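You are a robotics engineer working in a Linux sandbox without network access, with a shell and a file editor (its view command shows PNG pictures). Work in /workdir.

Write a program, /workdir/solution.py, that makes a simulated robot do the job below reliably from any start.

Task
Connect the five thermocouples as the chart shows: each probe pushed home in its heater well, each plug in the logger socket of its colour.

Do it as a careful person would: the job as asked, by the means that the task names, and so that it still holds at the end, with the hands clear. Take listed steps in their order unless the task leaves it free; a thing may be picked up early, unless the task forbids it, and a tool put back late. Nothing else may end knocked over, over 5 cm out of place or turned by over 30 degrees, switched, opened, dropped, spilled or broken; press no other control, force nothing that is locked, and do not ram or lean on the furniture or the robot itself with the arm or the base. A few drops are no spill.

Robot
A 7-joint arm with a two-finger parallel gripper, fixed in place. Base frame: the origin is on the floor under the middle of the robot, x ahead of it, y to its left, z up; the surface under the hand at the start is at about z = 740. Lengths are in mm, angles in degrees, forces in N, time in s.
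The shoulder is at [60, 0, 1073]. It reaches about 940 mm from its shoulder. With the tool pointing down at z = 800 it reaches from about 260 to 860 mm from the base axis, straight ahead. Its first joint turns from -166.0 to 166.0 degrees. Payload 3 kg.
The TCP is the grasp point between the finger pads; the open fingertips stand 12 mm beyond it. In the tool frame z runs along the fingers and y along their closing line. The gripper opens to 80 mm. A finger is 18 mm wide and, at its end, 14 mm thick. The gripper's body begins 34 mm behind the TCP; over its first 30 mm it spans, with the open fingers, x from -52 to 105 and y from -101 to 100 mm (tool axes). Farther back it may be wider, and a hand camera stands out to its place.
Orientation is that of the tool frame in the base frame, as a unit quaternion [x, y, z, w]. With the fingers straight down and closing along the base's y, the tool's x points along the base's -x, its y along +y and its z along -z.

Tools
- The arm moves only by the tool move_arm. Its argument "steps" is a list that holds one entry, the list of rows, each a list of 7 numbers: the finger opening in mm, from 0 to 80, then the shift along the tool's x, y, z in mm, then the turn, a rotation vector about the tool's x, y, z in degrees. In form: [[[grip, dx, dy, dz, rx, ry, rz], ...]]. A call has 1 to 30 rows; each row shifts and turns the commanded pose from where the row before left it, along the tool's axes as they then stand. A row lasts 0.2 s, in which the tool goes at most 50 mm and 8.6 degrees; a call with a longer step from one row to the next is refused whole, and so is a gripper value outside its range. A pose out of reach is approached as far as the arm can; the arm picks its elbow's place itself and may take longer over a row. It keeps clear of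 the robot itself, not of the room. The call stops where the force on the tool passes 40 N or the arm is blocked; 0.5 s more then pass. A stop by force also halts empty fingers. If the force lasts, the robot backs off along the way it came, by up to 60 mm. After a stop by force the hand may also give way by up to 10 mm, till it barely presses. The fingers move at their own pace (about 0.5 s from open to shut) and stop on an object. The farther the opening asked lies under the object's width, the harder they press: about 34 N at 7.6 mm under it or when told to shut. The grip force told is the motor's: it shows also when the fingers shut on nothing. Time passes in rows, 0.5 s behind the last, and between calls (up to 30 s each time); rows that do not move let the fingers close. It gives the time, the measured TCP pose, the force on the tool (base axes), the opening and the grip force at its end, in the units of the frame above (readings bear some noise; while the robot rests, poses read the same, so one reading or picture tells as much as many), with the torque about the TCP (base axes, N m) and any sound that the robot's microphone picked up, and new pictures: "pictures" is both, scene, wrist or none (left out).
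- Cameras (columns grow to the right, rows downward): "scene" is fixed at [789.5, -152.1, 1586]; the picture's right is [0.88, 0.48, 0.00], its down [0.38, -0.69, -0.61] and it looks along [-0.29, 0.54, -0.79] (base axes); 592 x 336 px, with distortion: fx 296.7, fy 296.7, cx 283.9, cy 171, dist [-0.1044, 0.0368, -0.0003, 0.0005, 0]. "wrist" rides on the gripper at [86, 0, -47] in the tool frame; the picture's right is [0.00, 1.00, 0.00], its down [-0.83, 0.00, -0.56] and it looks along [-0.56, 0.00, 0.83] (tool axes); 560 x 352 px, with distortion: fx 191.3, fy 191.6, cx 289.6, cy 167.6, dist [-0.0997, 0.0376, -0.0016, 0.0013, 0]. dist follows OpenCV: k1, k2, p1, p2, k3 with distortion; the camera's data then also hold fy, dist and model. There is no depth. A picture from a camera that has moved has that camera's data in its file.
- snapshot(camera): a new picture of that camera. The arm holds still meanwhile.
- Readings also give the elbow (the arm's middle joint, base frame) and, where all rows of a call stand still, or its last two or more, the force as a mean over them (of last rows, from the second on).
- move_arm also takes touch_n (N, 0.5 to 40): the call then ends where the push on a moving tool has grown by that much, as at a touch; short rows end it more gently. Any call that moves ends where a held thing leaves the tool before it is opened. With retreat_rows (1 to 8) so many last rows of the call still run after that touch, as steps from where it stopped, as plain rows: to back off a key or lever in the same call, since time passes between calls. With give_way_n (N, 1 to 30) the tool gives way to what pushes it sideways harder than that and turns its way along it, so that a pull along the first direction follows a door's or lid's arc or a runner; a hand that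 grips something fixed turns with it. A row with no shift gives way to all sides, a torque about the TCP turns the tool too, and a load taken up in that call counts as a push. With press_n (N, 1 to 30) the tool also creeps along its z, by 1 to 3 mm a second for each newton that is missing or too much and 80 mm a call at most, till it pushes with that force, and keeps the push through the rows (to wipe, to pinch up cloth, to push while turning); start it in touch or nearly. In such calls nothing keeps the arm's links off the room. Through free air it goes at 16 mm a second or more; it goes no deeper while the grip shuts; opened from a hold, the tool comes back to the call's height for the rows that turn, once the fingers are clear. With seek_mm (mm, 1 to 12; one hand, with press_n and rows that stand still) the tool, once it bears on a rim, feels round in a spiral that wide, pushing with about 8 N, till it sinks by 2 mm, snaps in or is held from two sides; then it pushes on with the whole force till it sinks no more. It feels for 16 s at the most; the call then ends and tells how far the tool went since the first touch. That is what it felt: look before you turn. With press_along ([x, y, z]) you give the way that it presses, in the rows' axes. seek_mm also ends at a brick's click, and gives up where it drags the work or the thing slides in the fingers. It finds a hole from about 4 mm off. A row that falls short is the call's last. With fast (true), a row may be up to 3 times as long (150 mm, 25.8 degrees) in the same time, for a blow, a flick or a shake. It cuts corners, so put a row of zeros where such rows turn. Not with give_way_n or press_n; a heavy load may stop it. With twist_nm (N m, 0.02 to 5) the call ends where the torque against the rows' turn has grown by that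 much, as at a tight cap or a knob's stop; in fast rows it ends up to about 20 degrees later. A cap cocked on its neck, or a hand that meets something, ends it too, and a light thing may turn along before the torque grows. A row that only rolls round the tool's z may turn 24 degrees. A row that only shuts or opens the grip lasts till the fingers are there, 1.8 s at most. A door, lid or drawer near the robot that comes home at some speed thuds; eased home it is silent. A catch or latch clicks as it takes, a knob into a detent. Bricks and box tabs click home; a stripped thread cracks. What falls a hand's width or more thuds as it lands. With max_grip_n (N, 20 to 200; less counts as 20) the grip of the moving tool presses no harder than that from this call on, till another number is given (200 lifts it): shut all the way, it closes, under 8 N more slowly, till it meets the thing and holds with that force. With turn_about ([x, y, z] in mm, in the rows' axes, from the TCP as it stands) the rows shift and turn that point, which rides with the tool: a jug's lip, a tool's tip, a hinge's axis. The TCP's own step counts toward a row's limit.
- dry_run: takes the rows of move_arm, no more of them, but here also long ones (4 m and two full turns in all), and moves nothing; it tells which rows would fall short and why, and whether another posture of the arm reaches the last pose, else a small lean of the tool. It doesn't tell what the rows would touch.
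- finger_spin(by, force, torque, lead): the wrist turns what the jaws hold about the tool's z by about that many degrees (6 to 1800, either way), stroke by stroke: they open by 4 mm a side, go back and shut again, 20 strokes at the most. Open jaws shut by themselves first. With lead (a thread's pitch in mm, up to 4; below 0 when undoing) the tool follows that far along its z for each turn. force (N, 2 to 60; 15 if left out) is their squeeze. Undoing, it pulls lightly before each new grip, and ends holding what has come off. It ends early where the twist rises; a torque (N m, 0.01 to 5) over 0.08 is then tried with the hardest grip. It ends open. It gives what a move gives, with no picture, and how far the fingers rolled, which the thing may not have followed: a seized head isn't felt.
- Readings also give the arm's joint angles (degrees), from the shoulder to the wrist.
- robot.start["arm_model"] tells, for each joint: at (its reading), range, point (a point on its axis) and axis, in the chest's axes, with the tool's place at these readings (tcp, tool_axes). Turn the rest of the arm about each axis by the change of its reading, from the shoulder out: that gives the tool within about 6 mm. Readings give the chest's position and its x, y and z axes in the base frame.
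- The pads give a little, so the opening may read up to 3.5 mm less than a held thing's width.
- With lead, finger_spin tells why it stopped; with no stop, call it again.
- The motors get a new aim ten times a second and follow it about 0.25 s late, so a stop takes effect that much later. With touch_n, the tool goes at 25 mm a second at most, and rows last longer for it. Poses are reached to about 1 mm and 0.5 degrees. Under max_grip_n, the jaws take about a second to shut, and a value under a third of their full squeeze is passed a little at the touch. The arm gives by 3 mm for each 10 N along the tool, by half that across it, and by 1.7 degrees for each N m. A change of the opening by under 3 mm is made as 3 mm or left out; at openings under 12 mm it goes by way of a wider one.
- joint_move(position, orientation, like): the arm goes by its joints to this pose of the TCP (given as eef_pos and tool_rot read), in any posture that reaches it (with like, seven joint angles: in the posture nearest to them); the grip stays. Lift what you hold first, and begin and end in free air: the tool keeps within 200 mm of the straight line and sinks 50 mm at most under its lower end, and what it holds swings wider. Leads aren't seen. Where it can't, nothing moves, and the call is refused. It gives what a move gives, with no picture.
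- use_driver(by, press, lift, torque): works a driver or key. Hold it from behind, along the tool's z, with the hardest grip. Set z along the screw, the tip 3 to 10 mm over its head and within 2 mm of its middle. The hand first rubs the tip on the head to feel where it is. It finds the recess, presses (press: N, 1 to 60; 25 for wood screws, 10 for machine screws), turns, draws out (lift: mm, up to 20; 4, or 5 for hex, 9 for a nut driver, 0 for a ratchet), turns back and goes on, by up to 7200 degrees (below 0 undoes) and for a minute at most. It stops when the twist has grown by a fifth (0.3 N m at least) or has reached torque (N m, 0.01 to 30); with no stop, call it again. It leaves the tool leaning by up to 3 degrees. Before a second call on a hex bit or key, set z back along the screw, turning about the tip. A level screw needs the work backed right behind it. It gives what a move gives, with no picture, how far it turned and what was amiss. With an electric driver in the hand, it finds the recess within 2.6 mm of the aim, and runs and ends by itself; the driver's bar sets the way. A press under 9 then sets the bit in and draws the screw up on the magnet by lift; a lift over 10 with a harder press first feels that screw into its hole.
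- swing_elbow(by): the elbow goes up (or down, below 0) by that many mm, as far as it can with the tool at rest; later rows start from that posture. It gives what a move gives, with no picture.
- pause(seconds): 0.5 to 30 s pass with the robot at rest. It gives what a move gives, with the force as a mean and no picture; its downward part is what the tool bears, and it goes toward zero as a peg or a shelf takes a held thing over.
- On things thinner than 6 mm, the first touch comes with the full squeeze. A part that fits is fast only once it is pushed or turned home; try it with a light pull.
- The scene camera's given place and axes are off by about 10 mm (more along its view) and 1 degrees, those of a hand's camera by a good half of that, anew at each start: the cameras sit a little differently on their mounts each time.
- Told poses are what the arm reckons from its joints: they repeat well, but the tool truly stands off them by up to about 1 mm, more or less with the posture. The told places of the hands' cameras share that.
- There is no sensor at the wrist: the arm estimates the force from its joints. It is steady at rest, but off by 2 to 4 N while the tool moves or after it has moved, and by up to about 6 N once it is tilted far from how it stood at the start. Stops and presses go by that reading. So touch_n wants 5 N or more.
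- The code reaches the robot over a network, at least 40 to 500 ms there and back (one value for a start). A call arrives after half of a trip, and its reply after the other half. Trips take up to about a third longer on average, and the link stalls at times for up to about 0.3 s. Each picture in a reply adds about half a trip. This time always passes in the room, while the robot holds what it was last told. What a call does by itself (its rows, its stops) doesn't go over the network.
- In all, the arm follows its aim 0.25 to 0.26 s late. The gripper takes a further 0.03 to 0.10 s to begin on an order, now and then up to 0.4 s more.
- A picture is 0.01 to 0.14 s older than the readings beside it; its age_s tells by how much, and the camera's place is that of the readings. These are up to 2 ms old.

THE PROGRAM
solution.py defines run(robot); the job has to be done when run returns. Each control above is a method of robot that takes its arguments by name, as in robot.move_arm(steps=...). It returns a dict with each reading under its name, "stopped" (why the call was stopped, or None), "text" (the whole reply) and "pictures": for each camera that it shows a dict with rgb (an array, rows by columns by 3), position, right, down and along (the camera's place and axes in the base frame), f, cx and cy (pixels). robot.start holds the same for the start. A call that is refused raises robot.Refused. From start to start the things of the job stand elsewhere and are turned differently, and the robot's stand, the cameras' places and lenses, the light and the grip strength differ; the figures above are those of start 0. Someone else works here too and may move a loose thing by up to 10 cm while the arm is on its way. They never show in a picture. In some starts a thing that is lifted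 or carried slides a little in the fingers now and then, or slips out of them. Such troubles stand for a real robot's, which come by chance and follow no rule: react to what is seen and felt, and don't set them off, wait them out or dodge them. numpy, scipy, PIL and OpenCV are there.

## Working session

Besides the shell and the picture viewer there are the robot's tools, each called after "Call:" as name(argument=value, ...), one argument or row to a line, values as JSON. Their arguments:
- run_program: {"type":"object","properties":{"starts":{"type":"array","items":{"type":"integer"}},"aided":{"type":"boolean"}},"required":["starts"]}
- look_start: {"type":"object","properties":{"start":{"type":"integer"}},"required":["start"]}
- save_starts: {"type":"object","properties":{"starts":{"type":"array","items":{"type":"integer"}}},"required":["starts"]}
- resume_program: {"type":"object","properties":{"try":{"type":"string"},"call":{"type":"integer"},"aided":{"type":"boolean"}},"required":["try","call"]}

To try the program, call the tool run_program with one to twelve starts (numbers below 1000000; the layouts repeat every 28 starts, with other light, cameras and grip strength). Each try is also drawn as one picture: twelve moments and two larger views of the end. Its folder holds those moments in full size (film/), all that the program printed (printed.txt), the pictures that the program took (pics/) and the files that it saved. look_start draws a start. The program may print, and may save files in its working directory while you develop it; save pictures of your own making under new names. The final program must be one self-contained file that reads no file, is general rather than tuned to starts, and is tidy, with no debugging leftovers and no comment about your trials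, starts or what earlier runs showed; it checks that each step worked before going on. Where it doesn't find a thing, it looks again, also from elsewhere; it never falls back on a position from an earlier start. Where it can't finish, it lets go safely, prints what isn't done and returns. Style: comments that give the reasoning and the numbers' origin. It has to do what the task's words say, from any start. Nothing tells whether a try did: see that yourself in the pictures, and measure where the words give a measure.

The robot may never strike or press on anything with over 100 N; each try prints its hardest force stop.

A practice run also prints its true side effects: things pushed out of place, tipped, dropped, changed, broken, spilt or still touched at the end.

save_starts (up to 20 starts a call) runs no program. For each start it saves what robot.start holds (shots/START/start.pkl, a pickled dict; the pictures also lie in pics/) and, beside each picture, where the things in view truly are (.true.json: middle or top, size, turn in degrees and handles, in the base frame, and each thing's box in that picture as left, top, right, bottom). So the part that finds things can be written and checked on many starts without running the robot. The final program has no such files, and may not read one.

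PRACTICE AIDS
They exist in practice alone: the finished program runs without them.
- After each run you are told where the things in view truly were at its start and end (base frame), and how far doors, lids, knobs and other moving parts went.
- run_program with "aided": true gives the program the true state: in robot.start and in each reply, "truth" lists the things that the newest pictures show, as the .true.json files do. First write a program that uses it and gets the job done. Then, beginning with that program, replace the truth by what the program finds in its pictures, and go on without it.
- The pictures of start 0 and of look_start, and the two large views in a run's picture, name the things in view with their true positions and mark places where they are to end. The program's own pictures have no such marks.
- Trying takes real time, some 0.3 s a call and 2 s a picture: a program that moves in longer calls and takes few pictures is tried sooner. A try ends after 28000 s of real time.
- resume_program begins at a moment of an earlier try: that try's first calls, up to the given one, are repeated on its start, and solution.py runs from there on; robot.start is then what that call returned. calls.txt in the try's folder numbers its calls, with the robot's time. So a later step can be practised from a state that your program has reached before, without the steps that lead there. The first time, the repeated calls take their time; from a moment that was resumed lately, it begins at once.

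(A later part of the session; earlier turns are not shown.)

```bash
cd /workdir && cat src/50_plan.py src/60_job.py
```

```text
# ---------------------------------------------------------------- planning

HOVER = 55.0          # the last look is taken from this far above a grasp
PROBE_LEAN = 45.0


class Grasp:
    def __init__(self, pose, opening):
        self.pose, self.opening = pose, opening

    def raised(self, by):
        return self.pose.shifted(UP * by), winding(self.pose)


def fingertips_at(point, axes, height):
    """The tool pose whose lowest fingertip edge is at this height over point."""
    drop = FINGER_TIP * abs(axes[2, 2]) + FINGER_HALF_WIDTH * abs(axes[2, 0])
    ahead = axes[:, 2] * [1, 1, 0] * FINGER_TIP / 2
    return Pose(point * [1, 1, 0] - ahead + UP * (height + drop), axes)


def underside(part):
    """Height of what a part lies on, not counting a cable or two under it."""
    height = part.pose.p[2] - part.shape.half[2]
    for floor in TABLE_Z + np.array([0.0, LOGGER_SIZE[2], WELL_HEIGHT]):
        if abs(height - floor) < 8:
            return floor
    return max(height, TABLE_Z)


def working_grasps(part):
    """Grasps from which a part can go straight into its seat, best first.

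    A plug is taken across its width with the camera behind it. A probe has to
    be tipped upright, and the hand fits neither flat on the table nor flat
    over the logger: so it leans half of the way when it takes the probe, and
    the other half at the well. The camera is then on the tip's side."""
    azimuth, floor = azimuth_of(part.pose.x), underside(part)
    if part.shape is PLUG:
        # At 5 mm up the fingers pass over cables that lie beside the plug.
        for lean, gap, opening in itertools.product((0, 20), (1.5, 5.0), (39, 33)):
            yield Grasp(fingertips_at(part.pose.at(-1, 0, 0), tool_axes(azimuth, lean), floor + gap), opening)
    else:
        for skew, opening in itertools.product((0, 8, -8), (28, 22)):
            axes = tool_axes(azimuth + skew + 180, PROBE_LEAN, azimuth + skew)
            yield Grasp(fingertips_at(part.pose.p, axes, floor + 0.8), opening + abs(skew) / 4)


def moving_grasps(part):
    """Grasps that are good enough to put a part somewhere else."""
    outward = azimuth_of(part.pose.p - SHOULDER)
    for gap, skew, lean, back in itertools.product((1.0, 4.0), (0, 15, -15, 30, -30), (0, 25), (0, 180)):
        heading = azimuth_of(part.pose.x) + skew + back
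        toward = heading if abs(wrap(heading - outward)) < 90 else heading + 180
        yield Grasp(fingertips_at(part.pose.p, tool_axes(heading, lean, toward), underside(part) + gap),
                    2 * part.shape.half[1] + 10 + abs(skew) / 2.2)


def towed(chain, pulls):
    """Where a chain of points ends up when its first point is drawn by each
    of the pulls: every link trails after the one before it."""
    links = np.linalg.norm(np.diff(chain, axis=0), axis=1)
    points, history = np.repeat(chain[None], len(pulls), 0), []
    for _ in range(40):
        points[:, 0] += pulls / 40
        for k, length in enumerate(links):
            behind = points[:, k + 1] - points[:, k]
            stretch = np.maximum(np.linalg.norm(behind, axis=1, keepdims=True) / length, 1)
            points[:, k + 1] = points[:, k] + behind / stretch
        history.append(points[:, -1].copy())
    return points, np.stack(history, 1)


class Room:
    """What the hand has to keep clear of, and the plans that follow from it."""

    def __init__(self, bench):
        self.bench = bench
        self.fixed = list(fixtures(bench).values())
        self.loose, self.seated = {}, {}       # Parts by (colour, shape)

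    def seat(self, colour, shape):
        """The part as it sits when it is home."""
        if shape is PLUG:
            logger, middle = self.bench.logger, SOCKET_HOLES[self.bench.socket_of[colour]].mean(0)
            pose = Pose(logger.to_world(middle) - logger.x * shape.half[0], logger.R)
        else:
            heater, well = self.bench.heater, WELLS[self.bench.well_of[colour]]
            pose = Pose(heater.to_world(well) + UP * shape.half[0], heater.R @ turn([0, 90, 0]))
        return Part(colour, shape, pose)

    def solids(self, but=None):
        parts = {**self.loose, **self.seated}
        return self.fixed + [part.box() for key, part in parts.items()
                             if but is None or key != (but.colour, but.shape)]

    def fits(self, pose, opening, solids, margin=6.0, finger_margin=1.0, load=()):
        body = pose.to_world(HAND_POINTS)
        fingers = pose.to_world(np.concatenate([finger_points(opening), np.reshape(load, (-1, 3))]))
        return body[:, 2].min() > TABLE_Z + 5 and all(
            box.distance(pose.p) > 300 or (box.distance(fingers).min() > finger_margin
                                           and box.distance(body).min() > margin) for box in solids)

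    def allows(self, grasp, solids, spare=0.0):
        return (in_reach(grasp.pose) and winding(grasp.pose) is not None
                and self.fits(grasp.pose, grasp.opening, solids, 6 + spare, 1 + spare / 2))

    def uncluttered(self, grasp, scene, colour, half_width):
        """True if the fingers would catch nothing besides what they go for."""
        pose = grasp.pose
        tips = pose.to_world([[-FINGER_HALF_WIDTH, 0, FINGER_TIP], [FINGER_HALF_WIDTH, 0, FINGER_TIP]])
        lowest = tips[:, 2].min()
        middle = tips[tips[:, 2] < lowest + 4].mean(0)
        along = unit(np.cross(pose.y, UP))
        ys = span(-grasp.opening / 2 - 14, grasp.opening / 2 + 14, 1.5)
        floor = grid(middle * [1, 1, 0] + UP * max(lowest - 3, TABLE_Z + CABLE_RADIUS),
                     pose.y, along, ys, span(-11, 11, 1.5))
        others = [name for name in COLOURS if name != colour]
        checks = [(name, floor[:, abs(ys) < half_width - 2.5] + UP * 13) for name in others if name != "black"]
        if not 3.9 < lowest - TABLE_Z < 9:
            # A part's own shadow and side reach some 4 mm beyond it.
            checks += [(name, floor[:, abs(ys) > half_width + (4.5 if name in (colour, "black") else 0)])
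                       for name in COLOURS]
        return all((scene.looks(name, points) > 0.33).sum() < 4 for name, points in checks if points.size)

    def grasps(self, choices, part, scene):
        solids = self.solids(part)
        return (grasp for grasp in choices(part) if self.allows(grasp, solids)
                and self.uncluttered(grasp, scene, part.colour, part.shape.half[1]))

    def handy(self, part, solids):
        """True if a part left here can be taken even if it settles a bit off."""
        place = self.bench.logger.to_local(part.pose.p)
        nose = self.bench.logger.to_local(part.pose.at(part.shape.half[0] + part.shape.nose, 0, 0))
        return place[0] > TABLE_EDGE + 55 and nose[0] > TABLE_EDGE and all(
            self.allows(next(working_grasps(Part(part.colour, part.shape, part.pose @ upright(np.zeros(3), yaw)))),
                        solids, 10) for yaw in (0, 12, -12))

    def resting_places(self, part, scene):
        """Free places to lay a part where it is handy, the nearest first."""
        logger, solids = self.bench.logger, self.solids(part)
        key = (part.colour, PROBE if part.shape is PLUG else PLUG)
        anchor = (self.seated.get(key) or self.loose.get(key) or part).tail
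        top = grid(logger.at(0, 0, CABLE_RADIUS), logger.x, logger.y,
                   span(TABLE_EDGE, 260, 2.5), span(-560, 560, 2.5))
        busy = np.any([scene.looks(name, top) > 0.33 for name in COLOURS if name != part.colour], 0)
        clutter = cKDTree(np.r_[top[busy], [SHOULDER]])
        places = grid(logger.at(0, 0, part.shape.half[2]), logger.x, logger.y,
                      span(-120, 160, 20), span(-440, 440, 20)).reshape(-1, 3)
        choices = []
        for change in span(-180, 165, 15):
            way = level(azimuth_of(part.pose.x) + change)
            reach = np.linalg.norm(places - 60 * way - anchor, axis=1)
            gap = np.min([clutter.query(places + k * way)[0] for k in (-15, 0, 15)]
                         + [box.distance(places + k * way) for box in solids for k in (-25, 0, 40)], 0)
            # In mm of carrying: a degree of turning counts 1, a mm too near other things 10.
            cost = np.linalg.norm(places - part.pose.p, axis=1) + abs(change) + 10 * np.maximum(38 - gap, 0)
            choices += [(cost[i], i, change) for i in np.flatnonzero((gap > 16) & (reach < CABLE_LENGTH - 90))]
        for _, i, change in sorted(choices):
            laid = Part(part.colour, part.shape, upright(places[i], azimuth_of(part.pose.x) + change))
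            if self.handy(laid, solids):
                yield laid, change

    def pinches(self, colour, cable, seen, scene):
        """(index, grasp) for points of a traced cable, from its start on."""
        solids = self.solids()
        for i in range(3, len(cable) - 2, 2):
            point, along = cable[i], cable[i + 2] - cable[i - 2]
            if seen[i - 1:i + 2].min() < 0.25 or self.bench.logger.to_local(point)[0] < TABLE_EDGE + 8:
                continue
            for skew, back in itertools.product((0, 25, -25), (180, 0)):
                axes = tool_axes(azimuth_of(along) + back + skew)
                grasp = Grasp(fingertips_at(point, axes, max(TABLE_Z, point[2] - 9)), 15 + abs(skew) / 3)
                if self.allows(grasp, solids) and self.uncluttered(grasp, scene, colour, 2 + abs(skew) / 5):
                    yield i, grasp
                    break

    def tows(self, part, scene):
        """(grasp, pull) that draw a part by its cable to where it is handy."""
        cable, seen = scene.cable(part)
        solids, logger = self.solids(part), self.bench.logger
        pulls = np.array([length * level(azimuth_of(logger.x) + way)
                          for length in span(40, 240, 20) for way in span(15, 360, 15)])
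        for i, grasp in self.pinches(part.colour, cable, seen, scene):
            chain = np.r_[cable[i::-1], [part.pose.p]] * [1, 1, 0] + UP * (TABLE_Z + part.shape.half[2])
            ends, tracks = towed(chain, pulls)
            gap = np.min([box.distance(tracks).min(1) for box in solids], 0)
            for pull, end, free in zip(pulls, ends, gap > min(part.shape.half[1], gap.max() - 1)):
                laid = Part(part.colour, part.shape, upright(end[-1], azimuth_of(end[-1] - end[-2])))
                if (free and np.linalg.norm(end[-1] - chain[-1]) > 25 and self.handy(laid, solids)
                        and all(self.allows(Grasp(grasp.pose.shifted(UP * 6 + t * pull), 4), solids)
                                for t in span(0, 1, 0.125))):
                    yield grasp, pull
                    break

    def route(self, arm, goal, held=None, via=()):
        """A path to goal = (pose, heading): up, across and down, as low as
        clears everything. The hand turns upright, so that the ends of its
        body cannot dip under a cable."""
        pose, heading = goal
        solids = self.solids(held)
        load = () if held is None else held.pose.to_world(
            np.r_[held.shape.corners, [[held.shape.half[0] + held.shape.nose, 0, 0]]])
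        places = np.array([arm.pose.p, *via, pose.p]) * [1, 1, 0]
        covered = np.cumsum(np.r_[0, np.linalg.norm(np.diff(places, axis=0), axis=1) + 1e-3])
        headings = arm.heading + (heading - arm.heading) * covered / covered[-1]
        axes = [tool_axes(h) for h in headings]
        if abs(heading - arm.heading) < 25:
            axes[0], axes[-1] = arm.pose.R, pose.R
        lowest = max(arm.pose.p[2], pose.p[2])
        for height in span(lowest, max(lowest, TABLE_Z + 340), 15):
            path = [(Pose(p + UP * height, R), h) for p, R, h in zip(places, axes, headings)]
            if held is not None:
                # Rising at a slant keeps the cable slack.
                slant = min(0.7 * (height - arm.pose.p[2]), covered[1] / 2)
                path[0] = (path[0][0].shifted(slant * unit(places[1] - places[0])), headings[0])
            path.append(goal)
            if all(self.fits(p, arm.opening, solids, *((14, 14) if p.p[2] > height - 1 else (4, 1)), load)
                   for p, _ in arm.poses(path, 20, 10)):
                return path
        raise Trouble("there is no free way for the hand")


# ---------------------------------------------------------------- the job

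class Job:
    def __init__(self, arm):
        self.arm = arm
        self.bench = Bench(arm)
        self.room = Room(self.bench)

    # -- looking

    def travel(self, goal, held=None, via=(), **options):
        if self.arm.move(*self.room.route(self.arm, goal, held, via), **options):
            raise Trouble("the hand was stopped on its way: " + str(self.arm.reply["stopped"]))

    def sight(self, holding=False):
        return Sight(self.arm.view(), self.bench, holding)

    def survey(self, centre):
        """Three views of a place, none from straight above it, where the
        ceiling light glares on the plugs. Notes the loose parts they show."""
        logger, sights = self.bench.logger, []
        side, heading = np.sign(logger.to_local(centre)[1] + 1e-6), azimuth_of(logger.x)
        self.arm.grip = 80.0
        for back, out, height in ((190, 0, 310), (90, 70, 250), (110, -50, 250)):
            pose = camera_pose(centre * [1, 1, 0] + logger.R @ [-back, side * out, TABLE_Z + height], heading)
            outward = unit((pose.p - SHOULDER) * [1, 1, 0])
            distance = (pose.p - SHOULDER) @ outward
            pose = pose.shifted(outward * (np.clip(distance, 330, 740) - distance))
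            self.travel((pose, winding(pose)), settle=2, pictures="wrist")
            sights.append(self.sight())
        scene = Scene(sights, self.bench)
        for key in itertools.product(COLOURS, (PLUG, PROBE)):
            if key not in self.room.seated:
                part, known = scene.find(*key), self.room.loose.get(key)
                if part is not None and np.linalg.norm(part.pose.p - centre) < 330:
                    self.room.loose[key] = part
                elif known is not None and np.linalg.norm(known.pose.p - centre) < 200:
                    del self.room.loose[key]
        return scene

    def locate(self, colour, shape):
        """Looks where the part was last seen, then all round the logger."""
        key, logger = (colour, shape), self.bench.logger
        places = [logger.at(u, v, 0) for u, v in ((0, 0), (60, 280), (60, -280), (150, 440), (150, -440))]
        for _ in range(8):
            known = self.room.loose.get(key)
            if known is None and not places:
                break
            centre = known.pose.p if known else places.pop(0)
            scene = self.survey(centre)
            part = self.room.loose.get(key)
            if part is not None and np.linalg.norm(part.pose.p - centre) < 130:
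                return part, scene
        raise Trouble("it is nowhere to be seen")

    # -- taking and leaving

    def reachable(self, grasps):
        """The first of the grasps that the arm can really get to, or None."""
        for grasp in itertools.islice(grasps, 8):
            if self.arm.can_follow(*self.room.route(self.arm, grasp.raised(HOVER)), grasp.pose):
                return grasp
        return None

    def lower(self, pose, feel=False):
        """Down to a grasp, the last of the way gently. To feel for the table
        it aims 5 mm lower: the arm gives 3 mm before it senses 10 N."""
        stopped = self.arm.move(pose.shifted(UP * 16), step=15)
        if not stopped:
            stopped = self.arm.move(pose.shifted(-UP * 5 * feel), step=2.5, touch_n=9)
        if stopped:
            short = self.arm.pose.p[2] - pose.p[2]
            self.arm.move(self.arm.pose.shifted(UP * 0.6))
            if short > 4.5:
                raise Trouble("the fingers came down on something")

    def take(self, part, grasp):
        """Picks a part up; returns it with its pose in the tool frame."""
        self.arm.grip = grasp.opening
        self.travel(grasp.raised(HOVER), settle=2, pictures="wrist")
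        # It may have been moved since the survey, so it is measured afresh.
        now = fit_part([self.sight()], part, (6, 6, 0.3, 0.01, 0.3, 10), (9, 6, 3, 2))
        shift = now.pose.p - part.pose.p
        skew = wrap(azimuth_of(now.pose.x) - azimuth_of(part.pose.x))
        print("hover", round(now.match, 2), shift.round(1), round(skew, 1))
        if now.match < 0.4 or np.linalg.norm(shift) > 5 or abs(skew) > 8:
            raise Trouble("it is no longer where it was seen")
        pose = Pose(grasp.pose.p + shift * [1, 1, 0], turn(UP * skew) @ grasp.pose.R)
        self.lower(pose)
        self.arm.set_grip(0)
        lying = self.arm.pose.inverse() @ now.pose
        # The closing pads centre the part and square it up.
        along = unit(lying.x * [1, 0, 1])
        across = np.array([0, 1.0 if part.shape is PROBE else np.sign(lying.y[1]), 0])
        held = Part(part.colour, part.shape,
                    Pose(lying.p * [1, 0, 1], np.stack([along, across, np.cross(along, across)], 1)))
        self.check_grip(held)
        return held

    def check_grip(self, held):
        # The pads give by up to 3.5 mm.
        if not -4 < self.arm.opening - 2 * held.shape.half[1] < 1.5:
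            raise Trouble(f"the fingers are {self.arm.opening:.1f} mm apart")

    def measure(self, held):
        """How a part sits in the fingers now."""
        self.check_grip(held)
        guess = Part(held.colour, held.shape, self.arm.pose @ held.pose)
        now = fit_part([self.sight(True)], guess, (5, 0.5, 3, 0.01, 4, 3), (16, 10, 6, 3, 2, 2))
        d = guess.pose.inverse() @ now.pose
        print("held", round(now.match, 2), d.p.round(1), turn_vector(d.R).round(1))
        return held

    # -- making a part handy

    def shift(self, part, scene):
        """Lays a part down where it is handy; False if it cannot be taken."""
        grasps = list(itertools.islice(self.room.grasps(moving_grasps, part, scene), 6))
        solids = self.room.solids(part)
        for laid, change in itertools.islice(self.room.resting_places(part, scene), 25 if grasps else 0):
            for grasp in grasps:
                # The part squares up to the fingers, so their skew counts as turned already.
                skew = wrap(2 * (winding(grasp.pose) - azimuth_of(part.pose.x))) / 2
                spin = turn(UP * (change - skew))
                offset = grasp.pose.p - part.pose.p * [1, 1, 0] - UP * (underside(part) - TABLE_Z - 1)
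                put = Grasp(Pose(laid.pose.p * [1, 1, 0] + spin @ offset, spin @ grasp.pose.R), grasp.opening)
                if (self.room.allows(put, solids) and abs(winding(put.pose) - winding(grasp.pose)) < 185
                        and self.reachable([grasp])):
                    print("shift", self.bench.logger.to_local(laid.pose.p).round(), change)
                    held = self.take(part, grasp)
                    self.arm.move(self.arm.pose.shifted(UP * 30), step=10)
                    self.travel(put.raised(30), held, step=20)
                    self.lower(put.pose)
                    self.let_go(put.opening)
                    return True
        return False

    def tow(self, part, scene):
        """Draws a part out by its cable; False if that cannot be done."""
        for grasp, pull in itertools.islice(self.room.tows(part, scene), 6):
            if self.reachable([grasp]):
                print("tow", self.bench.logger.to_local(grasp.pose.p).round(), (pull @ self.bench.logger.R).round())
                self.arm.grip = grasp.opening
                self.travel(grasp.raised(HOVER), settle=2, pictures="wrist")
                self.lower(grasp.pose, feel=True)
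                self.arm.set_grip(0)
                if not 0.5 < self.arm.opening < 5:
                    raise Trouble("the fingers missed the cable")
                start = self.arm.pose.shifted(UP * 6)
                self.arm.move(start, start.shifted(pull), step=5, touch_n=12)
                self.let_go(grasp.opening)
                return True
        return False

    def let_go(self, opening):
        self.arm.set_grip(opening)
        self.arm.move(self.arm.pose.shifted(-self.arm.pose.z * HOVER), step=12, settle=2, pictures="both")

    # -- seating

    def depth(self, held, seat):
        """How far the held part still is from home."""
        return float((seat.pose.p - (self.arm.pose @ held.pose).p) @ seat.pose.x)

    def carry(self, held, seat):
        arm, logger = self.arm, self.bench.logger
        if arm.move(arm.pose.shifted(UP * HOVER), step=12, settle=2, pictures="both"):
            raise Trouble("it did not come up freely")
        held = self.measure(held)
        home = seat.pose @ held.pose.inverse()
        before = home.shifted(-seat.pose.x * (held.shape.nose + 20))
        via = ()
        if held.shape is PLUG:
            # Round the logger's corner, so that the cable stays on the table.
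            u, v, _ = logger.to_local(arm.pose.p)
            via = [logger.at(min(u, -70), np.clip(v, -190, 190), 0)]
        else:
            before = before.shifted(-logger.x * 50)
        self.travel((before, winding(before)), held, via, step=20, settle=2, pictures="both")
        return self.measure(held)

    def insert(self, held, seat):
        arm, way, nose = self.arm, seat.pose.x, held.shape.nose
        home = seat.pose @ held.pose.inverse()
        arm.move(home.shifted(-way * (nose + 14)), step=10)
        arm.move(home.shifted(-way * (nose + 4)), step=4, settle=2, pictures="both")
        self.measure(held)
        arm.heard = ""
        arm.move(home.shifted(-way * (nose + 3)), home.shifted(-way * (nose - 9)), step=1.2, touch_n=9)
        print("entered", round(nose - self.depth(held, seat), 1), (arm.force @ seat.pose.R).round(1))
        if nose - self.depth(held, seat) < 4:
            arm.move(settle=5, press_n=10, seek_mm=5, press_along=(way @ arm.pose.R).tolist())
            print("sought", round(nose - self.depth(held, seat), 1), arm.reply["text"][:300])
        arm.move(arm.pose.shifted(way * (self.depth(held, seat) + 8)), step=1.2, touch_n=26, pictures="both")
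        print("pushed", round(self.depth(held, seat), 1), (arm.force @ seat.pose.R).round(1), arm.heard)
        self.measure(held)
        self.let_go(2 * held.shape.half[1] + 9)

    def connect(self, colour, shape):
        seat = self.room.seat(colour, shape)
        for _ in range(4):
            part, scene = self.locate(colour, shape)
            print(colour, shape.name, self.bench.logger.to_local(part.pose.p).round(),
                  round(wrap(azimuth_of(part.pose.x) - azimuth_of(self.bench.logger.x))), round(part.match, 2))
            grasp = self.reachable(self.room.grasps(working_grasps, part, scene))
            if grasp is not None:
                self.insert(self.carry(self.take(part, grasp), seat), seat)
                self.room.seated[colour, shape] = seat
                del self.room.loose[colour, shape]
                return
            if not (shape is PROBE and self.shift(part, scene) or self.tow(part, scene)):
                raise Trouble("there is no way to take it")
        raise Trouble("it could not be made handy")

    def run(self):
        logger = self.bench.logger
        for side in (1, -1):
            self.survey(logger.at(60, side * 280, 0))
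        for colour in sorted(COLOURS, key=lambda c: abs(logger.to_local(self.room.loose[c, PROBE].pose.p)[1])):
            for shape in (PLUG, PROBE):
                self.connect(colour, shape)
        self.survey(logger.at(60, 0, 0))


def run(robot):
    Job(Arm(robot)).run()
```

```bash
cd /workdir && cat dev/build.sh dev/dbg.py dev/ed.py dev/tr.sh dev/pic.py dev/off.py dev/t4.py dev/t6.py dev/main2.py; ls runs; ls runs/011* 
```

```text
#!/bin/sh
cd /workdir && cat src/*.py $@ dev/dbg.py > solution.py && python3 -m py_compile solution.py && rm -rf __pycache__


# ---- development wrapper: records every call
import pickle as _pk, time as _tm, traceback as _tb
class _Rec:
    def __init__(s, robot):
        s._r = robot; s.start = robot.start; s.Refused = robot.Refused; s.log = [('start', {}, robot.start)]; s.t0 = _tm.time()
    def __getattr__(s, name):
        f = getattr(s._r, name)
        def call(**kw):
            t = _tm.time(); rep = f(**kw); s.log.append((name, kw, rep)); n = len(s.log) - 1
            o = {k: v for k, v in kw.items() if k != 'steps' and v != 'none'}
            if name == 'dry_run': s.lines.append('%d dry %s' % (n, rep['text'][:150]))
            elif 'eef_pos' in rep:
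                s.lines.append('%d %s n=%d %s t=%.1f real=%.0f p=%s F=%s w=%.1f q=%s %s %s' % (n, name, len(kw.get('steps', [[]])[0]), o, rep['clock'], _tm.time() - s.t0, rep['eef_pos'], rep['wrist_force'], rep['gripper_width'], [int(q) for q in rep['joint angles']], rep.get('heard') or '', (rep['stopped'] or '')[:70]))
            return rep
        return call
    lines = []
_print = print
def print(*a):
    _Rec.lines.append('>> ' + ' '.join(str(x) for x in a))
_run = run
def run(robot):
    rec = _Rec(robot)
    try:
        _run(rec)
    except Exception:
        _Rec.lines.append(_tb.format_exc()); _print('CRASH', _tb.format_exc()[-300:])
    finally:
        for _, _, rep in rec.log:
            for p in (rep.get('pictures') or {}).values():
                if 'rgb' in p: p['png'] = cv2.imencode('.png', p.pop('rgb'))[1]
        _pk.dump(rec.log, open('log.pkl', 'wb'))
        open('trace.txt', 'w').write('\n'.join(_Rec.lines) + '\n')
        _print((['']+[l for l in _Rec.lines if l.startswith('>>')])[-1][:200], 'real %.0f' % (_tm.time() - rec.t0))
def ed(path,*pairs):
    import glob
    p=glob.glob('/workdir/src/'+path+'*')[0] if not path.startswith('/') else path
    s=open(p).read()
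    for a,b in zip(pairs[::2],pairs[1::2]):
        assert s.count(a)==1,(s.count(a),a)
        s=s.replace(a,b)
    open(p,'w').write(s)
#!/bin/sh
# tr.sh RUN_DIR_PREFIX [from to] : prints only notes and stops, or a range of calls
f=$(ls -d /workdir/runs/$1*)/trace.txt
if [ -z "$2" ]; then awk '/^[0-9]+ /{n=$1} /^>>/{print n, substr($0,4,170)} /stopped|Error|Trouble/{ if ($0 !~ /changed by/ && $0 !~ /^>>/) print substr($0,1,230)}' $f
else awk -v a=$2 -v b=$3 '/^[0-9]+ /{n=$1} n>=a && n<=b' $f | sed "s/move_arm //; s/'pictures': //; s/ real=[0-9]*//" | cut -c1-200; fi
# pic.py RUN START COLS SCALE call[s|w] ... : sheet of logged pictures
from off import *
L=load(sys.argv[1],sys.argv[2]); ims=[];lab=[]
for a in sys.argv[5:]:
    cam='scene' if a[-1]=='s' else 'wrist'; n=int(a.rstrip('sw'))
    while cam not in (L[n][2].get('pictures') or {}): n-=1
    ims.append(bgr(L[n][2]['pictures'][cam]['rgb'])); lab.append(n)
sheet(ims,int(sys.argv[3]),float(sys.argv[4]),labels=lab)
import sys,pickle,glob,json,time
sys.path.insert(0,'/workdir/dev')
from sheet import sheet
for _f in sorted(glob.glob('/workdir/src/*.py')): exec(compile(open(_f).read(),_f,'exec'))
def load(run,start='*'):
    L=pickle.load(open(glob.glob(f'/workdir/runs/{int(run):03d}_start{start}/log.pkl')[0],'rb'))
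    for _,_,rep in L:
        for p in (rep.get('pictures') or {}).values():
            if 'png' in p: p['rgb']=cv2.imdecode(p['png'],1)
    return L
def wview(rep,mount=None):
    return View(rep['pictures']['wrist'],mount,Pose(rep['eef_pos'],Rotation.from_quat(rep['tool_rot']).as_matrix()),rep['gripper_width'])
def bgr(a): return np.uint8(np.clip(a,0,255))[...,::-1].copy()
class Replay:
    """Feeds logged replies back, to rebuild Arm and Bench offline."""
    class Refused(Exception): pass
    def __init__(s,L): s.L=L; s.start=L[0][2]; s.i=0
    def __getattr__(s,name):
        def call(**kw):
            s.i+=1; assert s.L[s.i][0]==name,(s.i,name,s.L[s.i][0]); return s.L[s.i][2]
        return call
def bench_of(run,start):
    import os,types
    f=f'/workdir/dev/cache/b{run}_{start}.pkl'; L=load(run,start)
    if not os.path.exists(f):
        arm=Arm(Replay(L)); b=Bench(arm)
        pickle.dump({k:(v.p,v.R) if isinstance(v,Pose) else v for k,v in dict(logger=b.logger,heater=b.heater,chart=b.chart,socket_of=b.socket_of,well_of=b.well_of,mount=arm.mount).items()},open(f,'wb'))
    d=pickle.load(open(f,'rb'))
    return L,types.SimpleNamespace(**{k:Pose(*v) if isinstance(v,tuple) else v for k,v in d.items()})
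BGR=dict(black=(0,255,0),yellow=(0,255,255),orange=(0,128,255),blue=(255,128,0),purple=(255,0,200))
def paint(s):
    im=np.zeros(s.rgb.shape)
    for c,e in s.looks.items(): im+=np.nan_to_num(e)[...,None]*BGR[c]
    im+=np.isnan(s.looks['black'])[...,None]*40+np.isnan(s.looks['blue'])[...,None]*40
    return np.uint8(np.clip(im,0,255))
def draw(s,parts=(),cables=(),k=2):
    im=cv2.resize(bgr(s.view.rgb),None,fx=k,fy=k,interpolation=cv2.INTER_CUBIC)
    P=lambda q:np.int32(np.round(((np.clip(q,-999,1999)+.5)*k-.5)*8))
    for p in parts:
        if p is None: continue
        cv2.polylines(im,[P(s.outline(p.shape,p.pose)[1])],True,(0,255,0),1,cv2.LINE_AA,3)
        cv2.polylines(im,[P(s.view.pixels(p.pose.to_world([[p.shape.half[0],0,0],[p.shape.half[0]+p.shape.nose,0,0]])))],False,(0,0,255),1,cv2.LINE_AA,3)
    for c in cables:
        for q in P(s.view.pixels(c)): cv2.circle(im,tuple(map(int,q)),8,(255,255,255),-1,cv2.LINE_AA,3)
    return im
from off import *
ims=[]
for st in map(int,sys.argv[1:]):
    L,b=bench_of(9,st)
    T=json.load(open(glob.glob(f'/workdir/shots/{st}/pics/*scene*.true.json')[0]))
    T=T if isinstance(T,list) else T['things']
    R=[r for n,k,r in L if (r.get('pictures') or {}).get('wrist')]
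    t=time.time(); S=[Sight(wview(r,b.mount),b) for r in (R[1],R[-2],R[-1])]; t1=time.time()-t
    sc=Scene(S,b); parts=[];cabs=[]
    for i,c in enumerate(('yellow','black','blue','purple','orange')):
        s=''
        for j,sh in ((1,PLUG),(2,PROBE)):
            t=time.time(); p=sc.find(c,sh); parts.append(p); tr=T[3*i+j]
            if p is None: s+=' NONE'; continue
            mid=p.pose.at((sh.nose-RELIEF)/2,0,0)
            s+=' | %s m=%.2f d=%s yaw=%.1f pitch %.1f roll %.1f %.1fs'%(sh.name,p.match,(mid-tr['centre']).round(1),wrap(azimuth_of(p.pose.x)-90-[v for k,v in tr.items() if k in('turn','yaw','turned')][0]),np.degrees(p.pose.x[2]),np.degrees(p.pose.y[2]),time.time()-t)
            if j==1: cabs.append(sc.cable(p)[0])
        print(st,c,s,len(cabs[-1])*5, (cabs[-1][:,2].max()-740).round())
    ims+=[draw(S[0],parts,cabs,1.3),cv2.resize(paint(S[1]),None,fx=1.3,fy=1.3)]
print(t1)
sheet(ims,2)
from off import *
for st in map(int,sys.argv[1:]):
    L,b=bench_of(9,st)
    R=[r for n,k,r in L if (r.get('pictures') or {}).get('wrist')]
    sc=Scene([Sight(wview(r,b.mount),b) for r in (R[1],R[-2],R[-1])],b); room=Room(b)
    for k in itertools.product(COLOURS,(PLUG,PROBE)):
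        p=sc.find(*k)
        if p: room.loose[k]=p
    for k,p in room.loose.items():
        t=time.time(); s=''
        g=next(room.grasps(working_grasps,p,sc),None)
        if g: s='direct %.0f h=%.1f'%(g.opening,g.pose.p[2]-740)
        else:
            s='allowed' if any(room.allows(g,room.solids(p)) for g in working_grasps(p)) else ''
            g=next(room.grasps(moving_grasps,p,sc),None)
            if g and k[1] is PROBE:
                l,ch=next(room.resting_places(p,sc)); s+=' shift %s %s'%(b.logger.to_local(l.pose.p).round(),ch)
            else:
                g,pull=next(room.tows(p,sc),(None,None))
                s+=' NONE' if g is None else ' tow %s %s'%(b.logger.to_local(g.pose.p).round(),(pull@b.logger.R).round())
        print(st,k[0],k[1].name,b.logger.to_local(p.pose.p).round(),round(azimuth_of(p.pose.x)-45),s,'%.1fs'%(time.time()-t))
def run(robot):
    arm = Arm(robot)
    def jm(pose, like):
        try:
            arm.take(robot.joint_move(position=pose.p.tolist(), orientation=Rotation.from_matrix(pose.R).as_quat().tolist(), like=[float(x) for x in like])); return True
        except robot.Refused as e:
            print('refused', str(e)[:100]); return False
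    base = SHOULDER * [1, 1, 0]
    def chain(g, h):
        out = ''
        for waz, wd in ((35, 600), (-35, 600), (35, 690), (-35, 690), (35, 790), (-35, 790)):
            home = Pose(base + level(waz) * wd + UP * 852, tool_axes(waz, 45))
            pre = home.shifted(UP * 58 - level(waz) * 50)
            path = [(g, h), g.shifted(UP * 55), (Pose(g.p * [1, 1, 0] + UP * 910, tool_axes(h)), h), (Pose(pre.p, tool_axes(waz)), waz), pre, home.shifted(UP * 50), home]
            out += '+' if arm.can_follow(*lead, *path) else '-'
        return out
    dist = DIST[int(round(robot.start['eef_pos'][0]))]
    for rel in (-150, -110, -80, -55, -35, -15, 0, 18, 70, 100, 140):
        top = Pose(base + level(0) * min(dist - 20, 700) + UP * 1000, tool_axes(0))
        jm(top, [0, 10, 0, 120, 0, 50, 0]); arm.heading = 0
        g = Pose(base + level(0) * dist + UP * 755.6, tool_axes(rel + 180, 45, rel)); h = winding(g)
        if h is None or not in_reach(g): print(dist, rel, 'no'); continue
        lead = [(Pose(g.p + UP * 190, tool_axes(h)), h), (g.shifted(UP * 55), h)]
        ok = arm.can_follow(*lead, g); s = '%d %d h=%d direct %s' % (dist, rel, h, chain(g, h) if ok else 'NO')
        if not ok:
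            sg = np.sign(h)
            if jm(g.shifted(UP * 150), [-35 * sg, 50, 35 * sg, 115, -135 * sg, 20, -h + 110 * sg]):
                arm.heading = h; lead = []
                s += ' jm %s %s' % (arm.joints.round(), chain(g, h) if arm.can_follow(g) else 'NO')
        print(s)
DIST={83: 400, 511: 470, 440: 540, 382: 610, 209: 700, 326: 830}
003_start2
004_start2
005_start2
006_start2
007_start2
008_start1
008_start2
008_start9
009_start0
009_start1
009_start2
009_start3
009_start4
009_start5
009_start6
009_start7
010_start6
011_start6
012_start0
012_start2
012_start3
012_start4
012_start6
012_start9
calls.txt
film
film.png
log.pkl
pics
printed.txt
solution.py
trace.txt
```

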